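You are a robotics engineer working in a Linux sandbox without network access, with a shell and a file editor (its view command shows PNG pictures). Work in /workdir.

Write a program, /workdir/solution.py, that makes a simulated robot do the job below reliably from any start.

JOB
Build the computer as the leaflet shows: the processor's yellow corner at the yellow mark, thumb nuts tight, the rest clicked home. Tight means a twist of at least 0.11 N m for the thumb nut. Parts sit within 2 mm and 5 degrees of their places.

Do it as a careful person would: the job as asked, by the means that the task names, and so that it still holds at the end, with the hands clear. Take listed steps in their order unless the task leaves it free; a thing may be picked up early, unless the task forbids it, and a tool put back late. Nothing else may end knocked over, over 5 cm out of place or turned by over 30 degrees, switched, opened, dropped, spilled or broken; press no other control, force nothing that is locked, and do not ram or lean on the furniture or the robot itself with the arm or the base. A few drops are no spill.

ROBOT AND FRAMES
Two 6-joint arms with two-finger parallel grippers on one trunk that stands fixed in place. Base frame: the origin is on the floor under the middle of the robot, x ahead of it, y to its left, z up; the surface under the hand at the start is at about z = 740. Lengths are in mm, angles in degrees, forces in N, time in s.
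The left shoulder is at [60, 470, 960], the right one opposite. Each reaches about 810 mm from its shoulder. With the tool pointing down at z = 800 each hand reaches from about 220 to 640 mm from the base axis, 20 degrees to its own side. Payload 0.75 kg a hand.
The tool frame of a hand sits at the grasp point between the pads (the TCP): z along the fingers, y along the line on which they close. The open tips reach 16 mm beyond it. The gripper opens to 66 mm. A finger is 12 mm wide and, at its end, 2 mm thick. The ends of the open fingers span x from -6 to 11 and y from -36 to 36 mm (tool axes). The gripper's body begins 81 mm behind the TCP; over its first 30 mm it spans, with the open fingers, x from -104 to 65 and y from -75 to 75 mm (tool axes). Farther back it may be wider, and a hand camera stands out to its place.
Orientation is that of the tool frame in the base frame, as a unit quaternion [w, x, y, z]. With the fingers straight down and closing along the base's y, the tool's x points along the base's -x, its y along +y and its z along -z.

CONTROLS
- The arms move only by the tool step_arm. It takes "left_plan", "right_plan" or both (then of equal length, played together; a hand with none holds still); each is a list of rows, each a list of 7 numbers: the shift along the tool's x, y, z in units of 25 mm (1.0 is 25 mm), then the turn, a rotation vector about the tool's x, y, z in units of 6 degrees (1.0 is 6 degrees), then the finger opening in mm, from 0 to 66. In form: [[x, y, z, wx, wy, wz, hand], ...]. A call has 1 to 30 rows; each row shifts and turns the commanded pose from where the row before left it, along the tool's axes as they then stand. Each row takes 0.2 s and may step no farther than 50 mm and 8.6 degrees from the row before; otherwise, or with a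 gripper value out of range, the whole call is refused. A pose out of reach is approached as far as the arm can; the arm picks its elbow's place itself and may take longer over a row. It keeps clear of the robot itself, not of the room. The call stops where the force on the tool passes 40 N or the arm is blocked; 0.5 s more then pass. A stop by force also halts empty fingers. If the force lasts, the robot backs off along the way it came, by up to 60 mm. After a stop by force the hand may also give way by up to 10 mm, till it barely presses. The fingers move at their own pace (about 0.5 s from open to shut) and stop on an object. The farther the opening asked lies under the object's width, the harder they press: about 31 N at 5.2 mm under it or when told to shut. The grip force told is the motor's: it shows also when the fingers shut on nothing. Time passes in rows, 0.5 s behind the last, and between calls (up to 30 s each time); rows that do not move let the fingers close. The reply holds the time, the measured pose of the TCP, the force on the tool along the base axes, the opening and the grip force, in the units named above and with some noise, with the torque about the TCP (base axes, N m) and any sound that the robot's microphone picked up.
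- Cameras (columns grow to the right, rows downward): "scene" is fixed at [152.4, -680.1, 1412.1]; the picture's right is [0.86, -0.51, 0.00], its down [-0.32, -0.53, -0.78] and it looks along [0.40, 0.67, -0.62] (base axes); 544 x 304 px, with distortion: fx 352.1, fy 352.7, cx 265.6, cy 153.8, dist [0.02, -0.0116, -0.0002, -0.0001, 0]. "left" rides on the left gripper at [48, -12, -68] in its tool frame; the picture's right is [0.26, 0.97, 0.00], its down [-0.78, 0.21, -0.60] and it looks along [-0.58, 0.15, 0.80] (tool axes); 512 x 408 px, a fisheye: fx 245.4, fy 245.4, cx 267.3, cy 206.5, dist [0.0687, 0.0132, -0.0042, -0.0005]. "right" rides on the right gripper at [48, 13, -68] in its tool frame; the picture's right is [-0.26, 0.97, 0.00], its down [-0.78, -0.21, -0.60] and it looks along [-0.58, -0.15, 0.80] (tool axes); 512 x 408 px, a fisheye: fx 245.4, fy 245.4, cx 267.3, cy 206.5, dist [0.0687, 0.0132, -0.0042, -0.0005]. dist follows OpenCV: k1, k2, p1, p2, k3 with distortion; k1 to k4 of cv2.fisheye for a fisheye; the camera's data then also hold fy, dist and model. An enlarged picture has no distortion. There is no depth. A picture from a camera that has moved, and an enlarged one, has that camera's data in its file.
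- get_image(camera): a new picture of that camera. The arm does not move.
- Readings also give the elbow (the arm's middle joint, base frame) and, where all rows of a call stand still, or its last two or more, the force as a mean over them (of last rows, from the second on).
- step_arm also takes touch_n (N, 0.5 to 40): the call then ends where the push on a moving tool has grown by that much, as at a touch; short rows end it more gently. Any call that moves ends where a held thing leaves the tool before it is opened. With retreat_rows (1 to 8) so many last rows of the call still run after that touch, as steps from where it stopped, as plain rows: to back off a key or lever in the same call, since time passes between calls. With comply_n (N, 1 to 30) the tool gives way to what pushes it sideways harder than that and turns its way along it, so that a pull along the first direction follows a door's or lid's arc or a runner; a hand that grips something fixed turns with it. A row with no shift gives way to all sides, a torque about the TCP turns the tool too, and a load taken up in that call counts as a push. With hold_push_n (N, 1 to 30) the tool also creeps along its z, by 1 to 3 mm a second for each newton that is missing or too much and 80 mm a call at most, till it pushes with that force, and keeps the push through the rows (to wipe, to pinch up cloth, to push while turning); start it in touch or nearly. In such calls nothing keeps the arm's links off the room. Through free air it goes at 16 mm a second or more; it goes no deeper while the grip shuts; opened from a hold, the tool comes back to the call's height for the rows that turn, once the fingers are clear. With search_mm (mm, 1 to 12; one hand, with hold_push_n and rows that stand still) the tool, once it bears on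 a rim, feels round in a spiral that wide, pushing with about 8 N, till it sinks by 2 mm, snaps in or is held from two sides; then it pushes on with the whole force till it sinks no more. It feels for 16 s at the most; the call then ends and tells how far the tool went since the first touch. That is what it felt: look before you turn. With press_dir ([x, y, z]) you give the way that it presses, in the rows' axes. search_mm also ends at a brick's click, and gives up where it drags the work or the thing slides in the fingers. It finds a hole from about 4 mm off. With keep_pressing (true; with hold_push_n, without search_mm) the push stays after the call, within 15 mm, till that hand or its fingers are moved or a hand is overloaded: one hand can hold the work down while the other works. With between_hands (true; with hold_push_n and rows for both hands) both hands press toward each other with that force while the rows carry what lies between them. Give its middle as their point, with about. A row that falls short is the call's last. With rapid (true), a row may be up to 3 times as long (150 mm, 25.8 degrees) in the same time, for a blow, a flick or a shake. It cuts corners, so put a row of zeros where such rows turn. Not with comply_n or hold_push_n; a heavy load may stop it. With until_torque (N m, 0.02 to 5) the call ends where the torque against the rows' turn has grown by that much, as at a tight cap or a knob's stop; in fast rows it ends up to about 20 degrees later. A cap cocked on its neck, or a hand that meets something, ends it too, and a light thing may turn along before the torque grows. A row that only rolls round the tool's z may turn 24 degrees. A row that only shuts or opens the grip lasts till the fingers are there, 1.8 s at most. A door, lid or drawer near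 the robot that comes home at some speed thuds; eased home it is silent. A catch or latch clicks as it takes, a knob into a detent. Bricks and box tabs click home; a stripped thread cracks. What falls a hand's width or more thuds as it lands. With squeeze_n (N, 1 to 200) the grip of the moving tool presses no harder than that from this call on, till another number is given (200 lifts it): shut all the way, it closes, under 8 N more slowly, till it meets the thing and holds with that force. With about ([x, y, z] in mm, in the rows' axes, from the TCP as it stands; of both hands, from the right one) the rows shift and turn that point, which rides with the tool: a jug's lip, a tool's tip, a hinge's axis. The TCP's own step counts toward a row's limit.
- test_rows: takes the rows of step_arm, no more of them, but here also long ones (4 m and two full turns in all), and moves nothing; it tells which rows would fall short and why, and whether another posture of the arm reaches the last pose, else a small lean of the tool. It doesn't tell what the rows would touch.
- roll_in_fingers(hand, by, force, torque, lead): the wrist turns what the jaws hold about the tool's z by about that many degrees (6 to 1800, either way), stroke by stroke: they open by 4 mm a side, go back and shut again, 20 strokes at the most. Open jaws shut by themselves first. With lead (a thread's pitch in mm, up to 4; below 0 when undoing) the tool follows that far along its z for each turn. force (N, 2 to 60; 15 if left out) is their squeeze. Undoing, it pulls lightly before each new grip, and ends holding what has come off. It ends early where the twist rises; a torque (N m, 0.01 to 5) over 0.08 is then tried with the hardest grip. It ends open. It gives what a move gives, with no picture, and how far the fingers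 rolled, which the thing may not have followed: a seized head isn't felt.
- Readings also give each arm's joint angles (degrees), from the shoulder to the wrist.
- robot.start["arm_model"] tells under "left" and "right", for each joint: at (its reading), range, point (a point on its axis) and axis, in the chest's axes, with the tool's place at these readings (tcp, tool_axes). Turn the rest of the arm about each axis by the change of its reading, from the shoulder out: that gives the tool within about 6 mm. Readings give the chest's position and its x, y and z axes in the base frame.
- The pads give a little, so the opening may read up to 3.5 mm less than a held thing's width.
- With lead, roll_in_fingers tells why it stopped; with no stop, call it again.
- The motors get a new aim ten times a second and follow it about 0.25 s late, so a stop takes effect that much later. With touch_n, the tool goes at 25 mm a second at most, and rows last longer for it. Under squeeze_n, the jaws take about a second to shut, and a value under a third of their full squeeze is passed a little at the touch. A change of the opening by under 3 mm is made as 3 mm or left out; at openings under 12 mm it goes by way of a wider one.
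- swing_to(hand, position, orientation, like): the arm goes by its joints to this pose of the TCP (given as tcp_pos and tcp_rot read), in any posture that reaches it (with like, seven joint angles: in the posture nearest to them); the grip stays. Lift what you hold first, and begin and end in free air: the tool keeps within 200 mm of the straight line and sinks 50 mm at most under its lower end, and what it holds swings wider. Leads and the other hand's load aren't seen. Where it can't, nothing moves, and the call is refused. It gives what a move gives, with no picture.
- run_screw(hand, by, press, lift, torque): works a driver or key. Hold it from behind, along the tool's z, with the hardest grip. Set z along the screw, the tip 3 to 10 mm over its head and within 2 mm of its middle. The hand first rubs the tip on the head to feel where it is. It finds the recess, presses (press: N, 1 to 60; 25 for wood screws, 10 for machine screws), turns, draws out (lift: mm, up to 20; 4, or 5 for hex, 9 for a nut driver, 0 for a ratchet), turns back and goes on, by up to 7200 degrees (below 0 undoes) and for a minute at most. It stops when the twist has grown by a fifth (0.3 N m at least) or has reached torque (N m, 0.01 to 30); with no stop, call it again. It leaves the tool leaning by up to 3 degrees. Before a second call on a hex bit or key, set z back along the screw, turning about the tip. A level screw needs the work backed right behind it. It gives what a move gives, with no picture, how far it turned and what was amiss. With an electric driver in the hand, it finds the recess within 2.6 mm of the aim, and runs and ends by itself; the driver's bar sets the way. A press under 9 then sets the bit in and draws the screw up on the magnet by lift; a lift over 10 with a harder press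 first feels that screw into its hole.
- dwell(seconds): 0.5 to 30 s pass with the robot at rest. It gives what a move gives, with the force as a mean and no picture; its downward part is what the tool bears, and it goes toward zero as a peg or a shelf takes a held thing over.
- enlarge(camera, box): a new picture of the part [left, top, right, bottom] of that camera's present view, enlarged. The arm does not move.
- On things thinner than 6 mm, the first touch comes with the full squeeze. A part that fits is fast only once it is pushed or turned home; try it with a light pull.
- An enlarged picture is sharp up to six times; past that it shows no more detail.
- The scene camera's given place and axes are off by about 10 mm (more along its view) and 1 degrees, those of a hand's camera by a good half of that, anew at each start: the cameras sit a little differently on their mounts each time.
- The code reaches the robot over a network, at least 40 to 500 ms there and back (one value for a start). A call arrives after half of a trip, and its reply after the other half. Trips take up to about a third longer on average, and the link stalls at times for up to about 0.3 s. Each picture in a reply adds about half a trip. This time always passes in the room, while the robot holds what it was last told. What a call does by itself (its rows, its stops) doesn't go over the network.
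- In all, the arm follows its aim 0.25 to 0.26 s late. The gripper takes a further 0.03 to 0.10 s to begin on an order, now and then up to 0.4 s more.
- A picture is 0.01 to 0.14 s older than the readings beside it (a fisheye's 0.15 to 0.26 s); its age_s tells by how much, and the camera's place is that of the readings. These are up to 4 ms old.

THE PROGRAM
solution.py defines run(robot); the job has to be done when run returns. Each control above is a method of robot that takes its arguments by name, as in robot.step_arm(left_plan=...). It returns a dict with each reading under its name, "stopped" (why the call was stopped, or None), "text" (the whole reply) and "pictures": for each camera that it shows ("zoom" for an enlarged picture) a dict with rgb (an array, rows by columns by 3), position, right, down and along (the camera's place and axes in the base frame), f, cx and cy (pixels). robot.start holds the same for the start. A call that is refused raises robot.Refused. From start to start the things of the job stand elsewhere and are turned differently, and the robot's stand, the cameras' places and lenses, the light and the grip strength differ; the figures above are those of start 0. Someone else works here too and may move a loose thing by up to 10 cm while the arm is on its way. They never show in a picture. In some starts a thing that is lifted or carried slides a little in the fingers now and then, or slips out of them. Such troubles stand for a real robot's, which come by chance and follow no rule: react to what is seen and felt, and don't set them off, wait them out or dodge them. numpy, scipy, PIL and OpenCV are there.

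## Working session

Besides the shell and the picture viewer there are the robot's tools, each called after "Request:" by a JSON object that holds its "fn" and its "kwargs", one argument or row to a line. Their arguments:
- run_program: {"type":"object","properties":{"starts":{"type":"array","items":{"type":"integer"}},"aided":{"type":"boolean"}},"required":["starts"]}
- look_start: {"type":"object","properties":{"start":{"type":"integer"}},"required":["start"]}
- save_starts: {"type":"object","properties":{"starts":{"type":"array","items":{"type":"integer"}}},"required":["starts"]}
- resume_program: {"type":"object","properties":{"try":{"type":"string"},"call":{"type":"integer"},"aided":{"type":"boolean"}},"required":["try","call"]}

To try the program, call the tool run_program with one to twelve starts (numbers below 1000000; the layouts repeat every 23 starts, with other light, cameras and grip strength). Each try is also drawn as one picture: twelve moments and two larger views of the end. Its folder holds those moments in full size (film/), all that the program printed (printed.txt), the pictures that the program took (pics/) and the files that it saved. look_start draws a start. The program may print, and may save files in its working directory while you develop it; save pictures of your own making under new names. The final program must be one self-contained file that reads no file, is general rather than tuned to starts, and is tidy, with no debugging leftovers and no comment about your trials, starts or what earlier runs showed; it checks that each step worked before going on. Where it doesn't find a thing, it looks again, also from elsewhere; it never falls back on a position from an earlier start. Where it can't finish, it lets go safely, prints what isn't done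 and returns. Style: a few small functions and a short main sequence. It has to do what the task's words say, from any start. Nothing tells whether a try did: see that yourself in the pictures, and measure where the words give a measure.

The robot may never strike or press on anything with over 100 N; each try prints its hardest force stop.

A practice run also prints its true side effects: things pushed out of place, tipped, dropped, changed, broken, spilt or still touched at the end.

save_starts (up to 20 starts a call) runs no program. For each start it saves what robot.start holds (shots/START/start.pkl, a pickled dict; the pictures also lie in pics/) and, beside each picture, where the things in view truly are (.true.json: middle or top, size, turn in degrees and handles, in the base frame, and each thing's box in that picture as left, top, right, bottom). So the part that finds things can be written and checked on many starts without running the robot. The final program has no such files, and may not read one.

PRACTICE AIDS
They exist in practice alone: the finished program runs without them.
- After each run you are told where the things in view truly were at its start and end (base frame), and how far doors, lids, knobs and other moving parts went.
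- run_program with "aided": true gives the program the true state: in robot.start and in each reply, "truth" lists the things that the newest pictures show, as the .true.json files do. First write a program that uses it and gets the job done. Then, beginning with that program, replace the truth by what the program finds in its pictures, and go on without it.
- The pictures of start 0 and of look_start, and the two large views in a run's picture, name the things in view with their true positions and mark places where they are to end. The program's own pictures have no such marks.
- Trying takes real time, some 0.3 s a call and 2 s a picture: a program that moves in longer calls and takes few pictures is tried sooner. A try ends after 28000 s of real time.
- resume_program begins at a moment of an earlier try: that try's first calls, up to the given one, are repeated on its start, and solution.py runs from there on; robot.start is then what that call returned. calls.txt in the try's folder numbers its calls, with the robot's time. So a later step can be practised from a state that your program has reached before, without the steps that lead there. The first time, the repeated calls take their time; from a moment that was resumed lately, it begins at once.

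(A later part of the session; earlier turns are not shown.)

```bash
cd /workdir/dev; cat src/e_arm.py; cat src/i_screw.py; cat src/j_drag.py
```

```text
# ---------------------------------------------------------------- arm control

KIT_AT = np.array([500.0, -20, 748])
STIFFNESS = np.array([1050, 3800, 4500, 700, 1200, 400])
EYES = {'left': twist([47.7, -12.2, -68.2, -31.1, -24.05, 72.35]), 'right': twist([47.7, 12.7, -68.3, -25.72, -33.42, 100.78])}
OPEN = 66
# The errors of an arm's readings: joint offsets, flex of shoulder and elbow, place of the base, play in the joints.
OFFSET, FLEX, BASE, PLAY = slice(0, 6), slice(6, 8), slice(8, 11), slice(11, 17)
PLAY_SIZE = np.array([0.08, 0.08, 0.08, 0.15, 0.15, 0.15])
HAND_BALLS = np.array([(0, 0, -196, 38), (0, 0, -150, 49), (-85, 0, -114, 38), (54, 0, -86, 22),
                       *[(0, s * y, z, r) for s in (1, -1) for y, z, r in ((46, -88, 44), (31, -47, 42), (30, 0, 27))]])
PLATFORM, PEDESTAL = np.array([162, 823]), np.array([90, 903])
CLOUD = np.vstack([np.zeros(3), np.random.default_rng(0).normal(size=(2000, 3))])
RADII, LINKS_ONLY = np.r_[np.full(7, 50), np.full(7, 42), HAND_BALLS[:, 3]], slice(16)


class Trouble(Exception):
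    """A step did not go as it should."""


class Refusal(Trouble):
    """The robot would not make a move."""


class Slip(Trouble):
    """What the fingers grip has slid in them."""


class Arm:
    """One arm: its readings, the joint angles it is told, and what pictures have taught about its errors."""

    def __init__(self, robot, side):
        self.robot, self.side, self.eye = robot, side, EYES[side]
        self.errors = np.r_[np.zeros(8), -KIT_AT, np.zeros(6)]
        self.doubt = np.diag(np.r_[1.5, 1.2, 1.5, 2.5, 2.5, 2.5, 1, 1, 15, 15, 1, PLAY_SIZE] ** 2)
        self.edges = np.zeros((2, 6))
        self.opening, self.held, self.grasp, self.clicked, self.located = OPEN, None, None, False, False
        self.meeting, self.mishaps = False, []
        self.q = None
        self.read(robot.start)
        self.aim = self.q + self.slack(self.q).mean(0)
        self.sample = robot.start['pictures'][side]

    def read(self, reply):
        side = self.side
        w, *v = reply[side + '_tcp_rot']
        q = np.delete(reply[side + '_joint angles'], 2) * SIGNS[side]
        self.refine(q, frame(reply[side + '_tcp_pos'], Rotation.from_quat([*v, w]).as_matrix()))
        self.force, self.moment = np.array(reply[side + '_force']), np.array(reply[side + '_moment'])
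        self.width = reply[side + '_grip_width']

    def refine(self, q, tool):
        """Take in joint readings, sharpened by the finer reading of the tool's pose."""
        J = jacobian(self.side, q)
        q = q + np.linalg.solve(J.T @ J + 2 * np.eye(6), J.T @ gap(tool, forward(self.side, q)))
        if self.q is not None:
            keep = np.ones(17)
            keep[PLAY] = np.exp(-np.abs(q - self.q) / 6 - 0.05)
            self.errors, self.doubt = self.errors * keep, self.doubt * np.outer(keep, keep)
            self.doubt[PLAY, PLAY] += np.diag((1 - keep[PLAY] ** 2) * PLAY_SIZE ** 2)
        self.q = q

    def levers(self, q):
        """The lever (m) that a weight at the tool has on each joint."""
        return -np.degrees(jacobian(self.side, q)[2]) / 1000

    def joint_errors(self, q):
        """The matrix that turns the errors into angles at the joints."""
        M = np.zeros((6, 17))
        M[:, OFFSET] = M[:, PLAY] = np.eye(6)
        M[1:3, FLEX] = np.diag(self.levers(q)[1:3] - [0.5, 0.3])
        return M

    def true(self, q):
        return shifted(forward(self.side, q + self.joint_errors(q) @ self.errors), self.errors[BASE])

    @property
    def tool(self):
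        return self.true(self.q)

    @property
    def shoulder(self):
        return SHOULDER[self.side] + self.errors[BASE]

    @property
    def berth(self):
        """The pose at which the hand is out of the way."""
        side = np.sign(SHOULDER[self.side][1])
        return frame(self.shoulder + [230, -60 * side, 20], aimed(-15 * side, 0))

    def solve(self, T, near=None):
        """The joint readings at which the tool truly stands at T."""
        q = inverse(self.side, shifted(T, -self.errors[BASE]), near)
        return q - self.joint_errors(q) @ self.errors

    def margin(self, T):
        """How many degrees the tightest joint has to spare at one or many poses; nearness to the robot counts too."""
        T = shifted(T, -self.errors[BASE])
        q = bent_down(self.side, T)
        stretched, q = q[..., 2] < LOWEST[2], q - self.errors[OFFSET]
        spare = np.minimum(np.minimum(q - LOWEST, HIGHEST - q).min(-1), q[..., 4] - 8)
        return np.where(stretched, -99.0, np.minimum(spare, self.clearance(T) / 2.5 - 5))

    def clearance(self, T):
        """The room between the hand, at poses in the base frame, and the robot's platform or the arm's pedestal."""
        balls = HAND_BALLS[:, :3] @ T[..., :3, :3].swapaxes(-1, -2) + T[..., None, :3, 3]
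        out = np.linalg.norm(balls[..., :2] - SHOULDER[self.side][:2], axis=-1)
        beyond = np.array([balls[..., ::2] - PLATFORM, np.stack([out, balls[..., 2]], -1) - PEDESTAL])
        return (np.linalg.norm(np.maximum(beyond, 0), axis=-1) - HAND_BALLS[:, 3]).min((0, -1))

    def dread(self, T):
        """A price on one or many poses that are like those at which this hand has met with trouble."""
        return sum(1.2 * np.exp(-((T[..., :3, 3] - at[:3, 3]) ** 2).sum(-1) / 60 ** 2
                                - (3 - (T[..., :3, :3] * at[:3, :3]).sum((-1, -2))) / 0.12) for at in self.mishaps)

    def sensitivity(self, lever=(0, 0, 0)):
        """How the errors shift and turn the tool, or a point that lies so far from it."""
        H = jacobian(self.side, self.q) @ self.joint_errors(self.q)
        H[:3] += np.cross(np.radians(H[3:].T), lever).T
        H[:3, BASE] = np.eye(3)
        return H

    def learn(self, tool, doubt):
        """Kalman update from a sighting of the tool's true pose."""
        H = self.sensitivity()
        gain = self.doubt @ H.T @ np.linalg.inv(H @ self.doubt @ H.T + doubt)
        self.errors = self.errors + gain @ gap(tool, self.tool)
        self.doubt = self.doubt - gain @ H @ self.doubt

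    def bodies(self, q=None):
        tool = self.tool if q is None else self.true(q)
        return [Body(shape, tool @ frame(Y * s * self.width / 2)) for shape, s in zip(FINGERS, (1, -1))] + [Body(PALM, tool)]

    def balls(self, q):
        """The middles of the balls that cover the arm."""
        frames = chain(self.side, q + self.joint_errors(q) @ self.errors)
        shoulder, elbow, wrist = (frames[k][:3, 3] for k in (0, 2, 3))
        return np.vstack([np.linspace(shoulder, elbow, 7), np.linspace(elbow, wrist, 7),
                          apply(frames[-1], HAND_BALLS[:, :3])]) + self.errors[BASE]

    def slack(self, q):
        """How far the command must lead each joint to move it down and up its scale, against weight and friction."""
        lever = self.levers(q)
        sag = -lever * [0, 2.35, 1.4, 3.5, 3, 0]
        if self.held:
            sag = sag + self.bear(apply(inv(self.grasp.pose), self.held.shape.middle), self.held.kind.weight * Z, q)
        friction = np.array([0.25, 0.21 + abs(lever[1]), 0.35, 0.15, 0.17, 0.3])
        return np.array([sag - friction, sag + friction]) + self.edges

    def call(self, control, **arguments):
        """Work a control, and take in the readings, the sound of a catch, and the loss of a held part."""
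        try:
            reply = getattr(self.robot, control)(**arguments)
        except self.robot.Refused as refusal:
            raise Refusal('the %s arm refused: %s' % (self.side, refusal))
        self.read(reply)
        for line in reply['text'].splitlines():
            if line.startswith('heard') and ('snap' in line or 'pop' in line):
                self.clicked = line.rfind('snap') > line.rfind('pop')
        if reply['stopped'] or 'out of reach' in reply['text']:
            self.aim = self.q + self.slack(self.q).mean(0)
        if self.held and self.width < 0.6 * self.grasp.width - 2:
            part, self.held = self.held, None
            part.pose = part.rested if np.hypot(*gap(part.pose, part.rested)[:2]) < 50 else part.pose
            raise Trouble('the %s slipped out of the fingers' % part.kind.name)
        if self.held:
            self.held.pose = self.tool @ inv(self.grasp.pose)
        if reply['stopped']:
            raise (Slip if 'left the tool' in reply['stopped'] else Trouble)('the %s arm %s' % (self.side, reply['stopped']))

    def swing(self, aim):
        T = forward(self.side, aim)
        *v, w = Rotation.from_matrix(T[:3, :3]).as_quat()
        self.call('swing_to', hand=self.side, position=T[:3, 3].tolist(), orientation=[w, *v],
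                  like=np.insert(aim * SIGNS[self.side], 2, 0).tolist())
        self.aim, self.edges = aim, 0.6 * self.edges

    def regain(self):
        """Make the command what it is thought to be, where the arm stands; close to the robot that may be refused."""
        with suppress(Refusal):
            self.swing(self.q + self.slack(self.q).mean(0))

    def send(self, aims, **options):
        """Play commanded joint angles as rows."""
        rows, last = [], self.aim
        for aim in aims:
            aim = np.clip(aim, LOWEST - [4, 3, 8, 9, 4, 4], HIGHEST + [4, 0.9, 6, 9, 5, 4])
            d = gap(forward(self.side, aim), forward(self.side, last))
            count = int(max(np.linalg.norm(d[:3]) / 42, np.linalg.norm(d[3:]) / 7.5, np.abs(aim - last).max() / 12)) + 1
            steps = np.linspace(last, aim, count + 1)
            for a, b in zip(steps, steps[1:]):
                d = untwist(inv(forward(self.side, a)) @ forward(self.side, b))
                rows.append((b, [*(d / [25, 25, 25, 6, 6, 6]).round(6).tolist(), float(self.opening)]))
            last = aim
        for start in range(0, len(rows), 30):
            some = rows[start:start + 30]
            self.aim = some[-1][0]
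            self.call('step_arm', **{self.side + '_plan': [row for _, row in some]}, **options)

    def follow(self, path, free=True, opening=None, **options):
        """Move through joint readings, leading each joint by its slack; in free air, learn that slack."""
        lead, last, aims, heading_ = self.aim - self.q, self.q, [], np.zeros(6)
        if opening is not None:
            self.opening, aims = opening, [self.aim]
        for q in path:
            lead = np.clip(lead + 10 * (q - last), *self.slack(q))
            heading_ = np.clip(heading_ + q - last, -0.3, 0.3)
            aims.append(q + lead)
            last = q
        before = self.q
        self.send(aims, **options)
        if free:
            self.learn_slack(heading_ * (np.abs(self.q - before) > 0.15))

    def learn_slack(self, moved):
        beyond = self.aim - self.q - self.slack(self.q)
        at_edge = [(moved < -0.1) | (beyond[0] < 0), (moved > 0.1) | (beyond[1] > 0)]
        self.edges = np.clip(self.edges + 0.35 * beyond * at_edge, -0.8, 0.8)
        self.edges[:, 3:] = self.edges[:, 3:].mean(0)

    def line(self, start, goal, pace):
        """Joint readings along a straight line, `pace` mm apart and closer toward the end."""
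        d = gap(goal, start)
        count = int(max(np.linalg.norm(d[:3]), 4 * np.linalg.norm(d[3:])) / pace) + 1
        shares = np.r_[np.arange(1, count) / count, 1 - 0.4 / count, 1 - 0.12 / count, 1]
        path = [self.q]
        for share in shares:
            path.append(self.solve(between(start, goal, share), path[-1]))
        return path[1:]

    def move(self, goal, pace=10, free=True):
        self.follow(self.line(self.tool, goal, pace), free)

    def nudge(self, goal, point, free=True):
        """Bring a point of the tool to its goal by a pure shift of the command, which leaves the wrist calm."""
        tool, J = self.tool, jacobian(self.side, self.q)
        J[:3] += np.cross(np.radians(J[3:].T), tool[:3, :3] @ point).T
        miss = np.r_[apply(goal, point) - apply(tool, point), gap(goal, tool)[3:]]
        band, per_mm = self.slack(self.q), np.linalg.inv(jacobian(self.side, self.aim))[:, :3]
        shift, before = np.zeros(3), self.q
        for size in (5, 2, 0.7, 0.25):
            shifts = shift + size * CLOUD
            lead = np.clip(self.aim - self.q, *band) + shifts @ per_mm.T
            left = miss - (lead - np.clip(lead, *band)) @ J.T
            shift = shifts[(((left / [0.3, 0.3, 1, 1, 1, 1]) ** 2).sum(1) + (shifts ** 2).sum(1) / 150).argmin()]
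        self.send([inverse(self.side, shifted(forward(self.side, self.aim), shift), self.aim)])
        if free:
            self.learn_slack(self.q - before)

    def miss(self, goal, point):
        return apply(goal, point) - apply(self.tool, point)

    def settle(self, goal, point=PINCH, within=(0.6, 1.5, 0.9), tries=6):
        """Correct the tool until a point of it is close enough to its goal: sideways, in height and in angle."""
        for _ in range(tries):
            miss, askew = self.miss(goal, point), np.abs(gap(goal, self.tool)[3:]).max()
            if askew > within[2] or miss[2] > within[1] or np.linalg.norm(miss) > 5:
                self.follow([self.solve(goal, self.q)] * 2)
            elif np.hypot(*miss[:2]) > within[0] or miss[2] < -within[1]:
                self.nudge(goal, point)
            else:
                return True
        return False

    def lower(self, goal, point, entry):
        """Creep straight down to a pose, or until something bears the tool; tells the height that is left.

        The last of the way before the height `entry` is only taken when the point is well in line.
        """
        stuck = waited = 0
        while stuck < 3 and self.miss(goal, point)[2] < -0.4:
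            *aside, height = -self.miss(goal, point)
            wait = entry + 0.5 < height < entry + 3 and np.hypot(*aside) > 0.7 and waited < 3
            step = 0.2 if wait else min(2.5, max(1.6, height - entry - 2.2)) if height > entry else 2.5
            self.nudge(shifted(goal, max(height - step, -0.8) * Z), point, free=height - step > entry + 0.5)
            waited += wait
            stuck = stuck + 1 if not wait and height + self.miss(goal, point)[2] < 0.4 else 0
        return -self.miss(goal, point)[2]

    def grip(self, opening):
        self.opening = float(np.clip(opening, 0, OPEN))
        self.send([self.aim], squeeze_n=200)

    def hold(self, part, grasp):
        self.held, self.grasp, self.clicked = part, Grasp(grasp.pose, grasp.width), False
        self.grasp.pose = inv(part.pose) @ self.tool

    def bear(self, point, force, q):
        """The lead of each joint that makes a point of the tool push with a force."""
        lever = self.true(q)[:3, :3] @ point
        J = jacobian(self.side, q)
        return (np.degrees(J[:3]).T @ force + J[3:].T @ np.cross(lever, force)) / STIFFNESS

    def press(self, point, force, rows=4):
        """Push a point of the tool with a force from where it stands, and wait for it to give."""
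        sag = self.slack(self.q)
        lead = self.bear(point, force, self.q)
        lead = lead + sag.mean(0) + np.clip(lead, *(sag - sag.mean(0)))
        self.send(list(np.linspace(self.aim, self.q + lead, rows + 1)[1:]) + [self.q + lead])

    def relax(self, point):
        """Ease a push off without pulling."""
        self.press(point, -2.5 * Z, 3)


# ---------------------------------------------------------------- thumb nuts

PITCH, RUN, STRIDE = 0.8, 4.7, 7


def plan_strokes(scene, nut, seat):
    """The hand, and the longest sweep of grasps round a nut's head that it can make clockwise."""
    best = (0,)
    for arm, tilt, roll in product(scene.arms, (0, 15, 25, 35, 45, 55, 65), (0, 180)):
        R = [aimed(azimuth, tilt, roll) for azimuth in range(180, -360, -STRIDE)]
        tools = [frame(seat[:3, 3] + 37 * Z - turn @ PINCH, turn) for turn in R]
        sweep = []
        for tool, margin in zip(tools, [min(arm.margin(tool), arm.margin(shifted(tool, 20 * Z))) for tool in tools]):
            fits = margin > 2 and room(scene, arm, tool, 32, {nut: seat}) > 1
            sweep = sweep + [tool] if fits else []
            worth = min(len(sweep), 26) - tilt / 30
            if worth > best[0]:
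                best = worth, arm, sweep[-26:]
    return best[1:]


def stroke(arm, sweep, careful):
    """Go back round a nut with open fingers, and turn it through a sweep; tells whether they slipped on it."""
    now = np.argmin([np.linalg.norm(gap(tool, arm.tool)[3:]) for tool in sweep])
    back = [arm.solve(tool) for tool in sweep[now::-1]]
    arm.follow(back + back[-1:], opening=32)
    miss = arm.miss(sweep[0], PINCH)
    if careful:
        arm.settle(sweep[0], within=(1, 1.5, 2))
    try:
        arm.follow([arm.solve(shifted(tool, -Z)) for tool in sweep + sweep[-1:]], False, opening=0)
    except Slip:
        say('slip', arm.moment, arm.width)
        arm.grip(32)
        arm.regain()
        return True
    say(miss, arm.miss(sweep[-1], PINCH), arm.moment, arm.force, arm.width)
    if arm.width < 10:
        raise Trouble('the thumb nut is not on its stud')
    return False


def screw(scene, nut, seat, height, host):
    """Turn a nut down its stud, stroke by stroke, until the fingers slip on it."""
    arm, sweep = plan_strokes(scene, nut, seat)
    say('strokes', arm.side, len(sweep) * STRIDE, angle(sweep[0][:3, 2], -Z), height)
    arm.opening = 32
    travel(scene, arm, shifted(sweep[len(sweep) // 2], 30 * Z))
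    snap('screw', scene.look(arm, nut.middle, 35, host=host))
    arm.move(shifted(sweep[len(sweep) // 2], height * Z), 5)
    twists, slips, tight = [], 0, False
    while height > -2.4 and not tight:
        slips = slips + 1 if stroke(arm, [shifted(tool, max(0, height) * Z) for tool in sweep], len(twists) < 2) else 0
        height -= PITCH * STRIDE * (len(sweep) - 1) / 360 * (slips == 0)
        twists.append(arm.moment[2])
        stiff = height < -0.6 and len(twists) > 3 and min(twists[-3:]) > np.median(twists[:len(twists) // 2]) + 0.07
        tight = stiff or slips > (height > -0.3)
    arm.grip(32)
    arm.move(shifted(arm.tool, 30 * Z), 6)
    return arm, tight, height


# ---------------------------------------------------------------- drawing the plate within reach

RUB_RADIUS, LEEWAY = 130, 38


def strayed(pose):
    return np.linalg.norm(apply(pose, PLATE.middle) - PLATE.middle)


def plate_poses(scene, limit):
    """The poses within a distance from its first place to which the plate can slide without meeting anything."""
    plate = scene.parts[0]
    points = np.vstack([FIXTURES] + [apply(part.pose, part.kind.skin) for part in scene.parts if part.seen and not part.fitted])
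    points = points[(points[:, 2] < 30) & (np.abs(points[:, 1] - 25) < 250)]
    poses = [turned(frame((x, y, 0)), Z * turn, PLATE.middle + [x, y, 0])
             for turn, x, y in product(range(-6, 19, 6), range(-44, 1, 4), range(-34, 77, 10))]
    return [pose for pose in poses if strayed(pose) <= limit
            and all(PLATE.distance(apply(inv(between(plate.pose, pose, share)), points), 4).min() > 3 for share in (1, 0.6))]


def handle_costs(scene, pose):
    """What it costs to draw the plate to a pose with each hand and grasp: the pull has to turn it as wanted."""
    plate, grips = scene.parts[0], scene.parts[0].kind.usual
    shift, turn = apply(pose, PLATE.middle) - plate.middle, np.radians(gap(pose, plate.pose)[5])
    levers = (plate.pose @ grips.tools @ [*PINCH, 1])[:, :3] - plate.middle
    way = np.hypot(np.linalg.norm(shift), RUB_RADIUS * turn) + 1e-6
    awry = (RUB_RADIUS ** 2 * turn - np.cross(levers, shift)[:, 2]) / way
    knob = np.array([grasp.width > 20 for grasp in grips.grasps])
    rolls = knob * (0.3 + 3 * (1 - ((plate.pose @ grips.tools)[:, :3, 1] @ unit(shift)) ** 2))
    return np.array([(reach_cost(arm, plate.pose @ grips.tools) + reach_cost(arm, pose @ grips.tools)) / 2
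                     + (awry / 40) ** 2 + rolls + np.linalg.norm(shift) / 150 + abs(turn) * 2 for arm in scene.arms])


def prospects(scene, steps, poses):
    """What some steps will cost with the plate at each of some poses."""
    plate, before, total = scene.parts[0], {}, 0
    for seat in steps:
        part = next(part for part in scene.named(seat.name) if not part.fitted and part not in before)
        kind, grips, rooms, ends = part.kind, part.kind.usual, Rooms(scene, part), part.kind.alike(scene.goal(seat))
        fetch = np.array([[reach_cost(arm, part.pose @ grips.tools)] for arm in scene.arms])
        fetch = np.minimum(fetch, 5 if kind.rest is None else 1.5) + grips.costs
        if kind.turns is ANY_TURN:
            ends, fetch = ends[:1], 0
        tools = ends[:, None] @ grips.tools
        tables = [fetch + np.array([reach_cost(arm, pose @ inv(plate.pose) @ tools.reshape(-1, 4, 4), seat.force / 10)
                                    .reshape(len(ends), -1) for arm in scene.arms]) for pose in poses]
        costs = np.minimum(cheapest(tables, lambda a, e, g: rooms(a, ends[e], grips.grasps[g]), 9)[0], 9)
        total = total + costs + np.maximum(costs - 3, 0)
        before[part], part.pose = part.pose, ends[0]
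    for part, pose in before.items():
        part.pose = pose
    return total


def plan_drag(scene, steps, limit):
    """The hand, grasp and new pose of the plate that make some steps easiest, if the gain is worth a drag."""
    plate, poses = scene.parts[0], plate_poses(scene, limit)
    start = Stop(scene, plate, plate.kind.usual)
    costs, how = cheapest([handle_costs(scene, pose) for pose in poses], start.room, 4)
    poses, how, costs = np.array(poses)[costs < 4], how[costs < 4], costs[costs < 4]
    now, *then = prospects(scene, steps, [plate.pose, *poses]) + [1.5 * (strayed(pose) > LEEWAY) for pose in (plate.pose, *poses)]
    if len(poses) and (strayed(plate.pose) > limit + 6 or min(then + costs) < now - 2):
        best = np.argmin(then + costs)
        say('DRAG', now, then[best], costs[best], apply(poses[best], PLATE.middle) - PLATE.middle, rotvec(poses[best])[2], how[best][0], apply(start.grips.tools[how[best][1]], PINCH))
        return scene.arms[how[best][0]], start.grips.grasps[how[best][1]], poses[best]


def haul(arm, build, goal):
    """Drag the build by what the fingers hold, with a pull that grows while it stays behind."""
    start, poses = arm.tool, [part.pose for part in build]
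    way = arm.miss(goal, PINCH) * [1, 1, 0]
    pull = 5 * unit(way)
    for _ in range(50):
        left = arm.miss(goal, PINCH) @ unit(way)
        if left < 3 or np.linalg.norm(pull) > 25:
            break
        ahead = between(start, goal, np.clip(1 - (left - 9) / np.linalg.norm(way), 0.1, 1))
        q = arm.solve(ahead, arm.q)
        arm.send([q + arm.slack(q).mean(0) + arm.bear(PINCH, pull, q)] * 2)
        pull += 0.13 * arm.miss(ahead, PINCH) * [1, 1, 0]
        shift = (apply(arm.tool, PINCH) - apply(start, PINCH)) * [1, 1, 0]
        for part, pose in zip(build, poses):
            part.pose = shifted(turned(pose, gap(arm.tool, start)[5] * Z, apply(start, PINCH)), shift)
        say('haul', gap(goal, arm.tool), pull, arm.force, arm.width)
    arm.press(PINCH, np.zeros(3))


def drag(scene, arm, grasp, pose):
    """Draw the plate over the mat, and see where it has got to."""
    plate = scene.parts[0]
    arm.opening = gape(grasp)
    travel(scene, arm, shifted(plate.pose @ grasp.pose, 35 * Z))
    snap('handle', scene.look(arm, apply(plate.pose @ grasp.pose, PINCH), 50, host=plate))
    arm.move(plate.pose @ grasp.pose, 6)
    grab(arm, plate.pose @ grasp.pose, grasp.width)
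    haul(arm, scene.build(), pose @ inv(plate.pose) @ arm.tool)
    arm.grip(gape(grasp))
    arm.move(shifted(arm.tool, 35 * Z), 6)
    find_build(scene)


def bring_within_reach(scene, steps, limit):
    for _ in range(4):
        plan = plan_drag(scene, steps, limit)
        if not plan:
            return
        try:
            drag(scene, *plan)
        except Trouble as trouble:
            recover(scene, trouble)
```

```bash
cd /workdir/dev; grep -n "say(\|snap(" src/*.py | cut -c1-190; python -c "import pyflakes; print(pyflakes.__version__)"; cat ed.py; cat sm.py; cat lg.py; head -30 src/a_geom.py
```

```text
src/f_scene.py:95:        say('build', fit.score, fit.change, untwist(build[0].pose)); snap('build', shots)
src/f_scene.py:155:        say('slide', least, best and (best.score, best.change))
src/f_scene.py:168:            snap('held %.2f' % fit.score, watched)
src/f_scene.py:170:        snap('held %.2f' % fit.score, own)
src/f_search.py:114:    say('spot', part.kind.name, part.seen and presence(views, part.pose))
src/f_search.py:125:            say('found', presence(views, pose), part.middle, part.pose[:3, 2])
src/f_search.py:150:    say('reconsider', np.array(scores), np.array([pose[2, 2] for pose in options]))
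src/g_plan.py:157:        snap('post', scene.look(arm, apply(pose, part.shape.middle), part.shape.radius + 25, host=scene.parts[0]))
src/g_plan.py:294:    say('hand-over plan', least)
src/h_skills.py:16:        snap('begin', [shot])
src/h_skills.py:30:            snap('survey', shots[-1:]); say(arm.errors[:11], arm.margin(arm.tool))
src/h_skills.py:51:        snap('study', shots[-2:])
src/h_skills.py:58:        say('study', fit.score, part.middle, part.pose[:3, 2], heading(part.pose[:3, 0]))
src/h_skills.py:87:        say('pick look', fit.score, fit.change); snap('pick', shots)
src/h_skills.py:96:    say('at grasp', ok, gap(arm.tool, tool))
src/h_skills.py:100:    say('gripped', arm.width, gap(arm.tool, tool), arm.force)
src/h_skills.py:131:    say('HAND OVER', giver.side, untwist(held.pose), untwist(grasp.pose), untwist(meeting))
src/h_skills.py:166:    say('sight', good, [eye.located for eye in scene.arms], gap(part.pose, goal), gap(arm.grasp.pose @ frame(PINCH), arm.grasp.meant @ frame(PINCH)))
src/h_skills.py:184:        say(' settled', ok, gap(arm.held.pose, hover))
src/h_skills.py:197:            say('press', push, apply(arm.tool, point), arm.force, arm.width, arm.q[1])
src/h_skills.py:211:        say('peck', peck, gap(part.pose, goal), arm.force)
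src/h_skills.py:238:    say('push', arm.side, cost, angle(tool[:3, 2], -Z))
src/h_skills.py:264:        snap('inspect %.2f' % fit.score, shots)
src/h_skills.py:279:        say('set down', peck, left, gap(part.pose, pose))
src/h_skills.py:306:            say('RELAY', carry.cost, relay.cost, relay.arm.side, untwist(relay.end))
src/h_skills.py:327:    say('INSTALL', part.kind.name, arm.side, carry.cost, untwist(grasp.pose), angle(grasp.pose[:3, 2], -Z), arm.margin(carry.end @ grasp.pose))
src/h_skills.py:340:    say('DONE', part.kind.name, good, arm.clicked, gap(part.pose, part.like(scene.goal(seat))))
src/i_screw.py:35:        say('slip', arm.moment, arm.width)
src/i_screw.py:39:    say(miss, arm.miss(sweep[-1], PINCH), arm.moment, arm.force, arm.width)
src/i_screw.py:48:    say('strokes', arm.side, len(sweep) * STRIDE, angle(sweep[0][:3, 2], -Z), height)
src/i_screw.py:51:    snap('screw', scene.look(arm, nut.middle, 35, host=host))
src/j_drag.py:66:        say('DRAG', now, then[best], costs[best], apply(poses[best], PLATE.middle) - PLATE.middle, rotvec(poses[best])[2], how[best][0], apply(start.grips.tools[how[best][1]
src/j_drag.py:86:        say('haul', gap(goal, arm.tool), pull, arm.force, arm.width)
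src/j_drag.py:95:    snap('handle', scene.look(arm, apply(plate.pose @ grasp.pose, PINCH), 50, host=plate))
src/k_main.py:20:    say('TROUBLE', trouble); snap('trouble')
src/k_main.py:32:            say('TROUBLE2', more)
src/k_main.py:89:        say('screwed', slipped, left, seen, misfit(part, goal))
import os
def P(f): return '/workdir/dev/src/'+f if os.path.exists('/workdir/dev/src/'+f) else '/workdir/dev/'+f
def sub(f,a,b,n=1):
    f=P(f); s=open(f).read(); assert a in s,(f,a[:80]); open(f,'w').write(s.replace(a,b,n))
def cut(f,a,b,new):
    f=P(f); s=open(f).read(); i=s.index(a); j=s.index(b,i+1) if b else len(s); open(f,'w').write(s[:i]+new+s[j:])
import sys,glob,re
for d in sorted(glob.glob('/workdir/runs/%s*'%sys.argv[1])):
    out=[];tr=[];t0=0
    for l in open(d+'/say.txt'):
        m=re.match(r'\[(\d+) (\d+)s\] (\w+) ?(.*)',l)
        if l.startswith(('Traceback','RuntimeError')): out.append(l.strip())
        if not m: continue
        if m[3].startswith('TROUBLE'):
            t=re.sub(r'the |; the commanded.*|thumb |power |heat | stick| card| hand','',m[4])[:60]
            if tr and tr[-1][0]==t: tr[-1][1]+=1
            else: tr.append([t,1,m[1]])
        if m[3]=='STEP':
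            k,ok=m[4].split()[:2]
            if tr or ok!='True': out.append('  %s%s (%ds): '%(k,'' if ok=='True' else ' FAIL',int(m[2])-t0)+'; '.join('@%s %s%s'%(n,t,' x%d'%c if c>1 else '') for t,c,n in tr))
            tr=[];t0=int(m[2]); wall=m[4]
    n=int(d.split('start')[1]); print(n,'L%d'%(n%23),wall); print('\n'.join(out))
import sys,glob,re
d=glob.glob('/workdir/runs/%s*'%sys.argv[1])[0]; a,b=int(sys.argv[2]),int(sys.argv[3]); w=int(sys.argv[4]) if len(sys.argv)>4 else 150
pat=sys.argv[5] if len(sys.argv)>5 else ''
for l in open(d+'/say.txt'):
    m=re.match(r'\[(\d+) |   #(\d+)',l)
    if m and a<=int(m[1] or m[2])<=b and re.search(pat,l): print(re.sub(r' +',' ',l.strip()).replace('[ ','[').replace(' ]',']').replace('0. ','0 ')[:w])
from contextlib import suppress
from itertools import permutations, product

import cv2
import numpy as np
from scipy.spatial import ConvexHull, cKDTree
from scipy.spatial.transform import Rotation


# ---------------------------------------------------------------- geometry

X, Y, Z = np.eye(3)


def unit(v):
    v = np.asarray(v, float)
    return v / np.maximum(np.linalg.norm(v, axis=-1, keepdims=True), 1e-9)


def rot(v):
    """Rotation matrix of a rotation vector in degrees."""
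    return Rotation.from_rotvec(np.radians(v)).as_matrix()


def rotvec(R):
    return np.degrees(Rotation.from_matrix(R[:3, :3]).as_rotvec())


def frame(p=(0, 0, 0), R=None):
    T = np.eye(4)Traceback (most recent call last):
  File "<string>", line 1, in <module>
    import pyflakes; print(pyflakes.__version__)
    ^^^^^^^^^^^^^^^
ModuleNotFoundError: No module named 'pyflakes'
```

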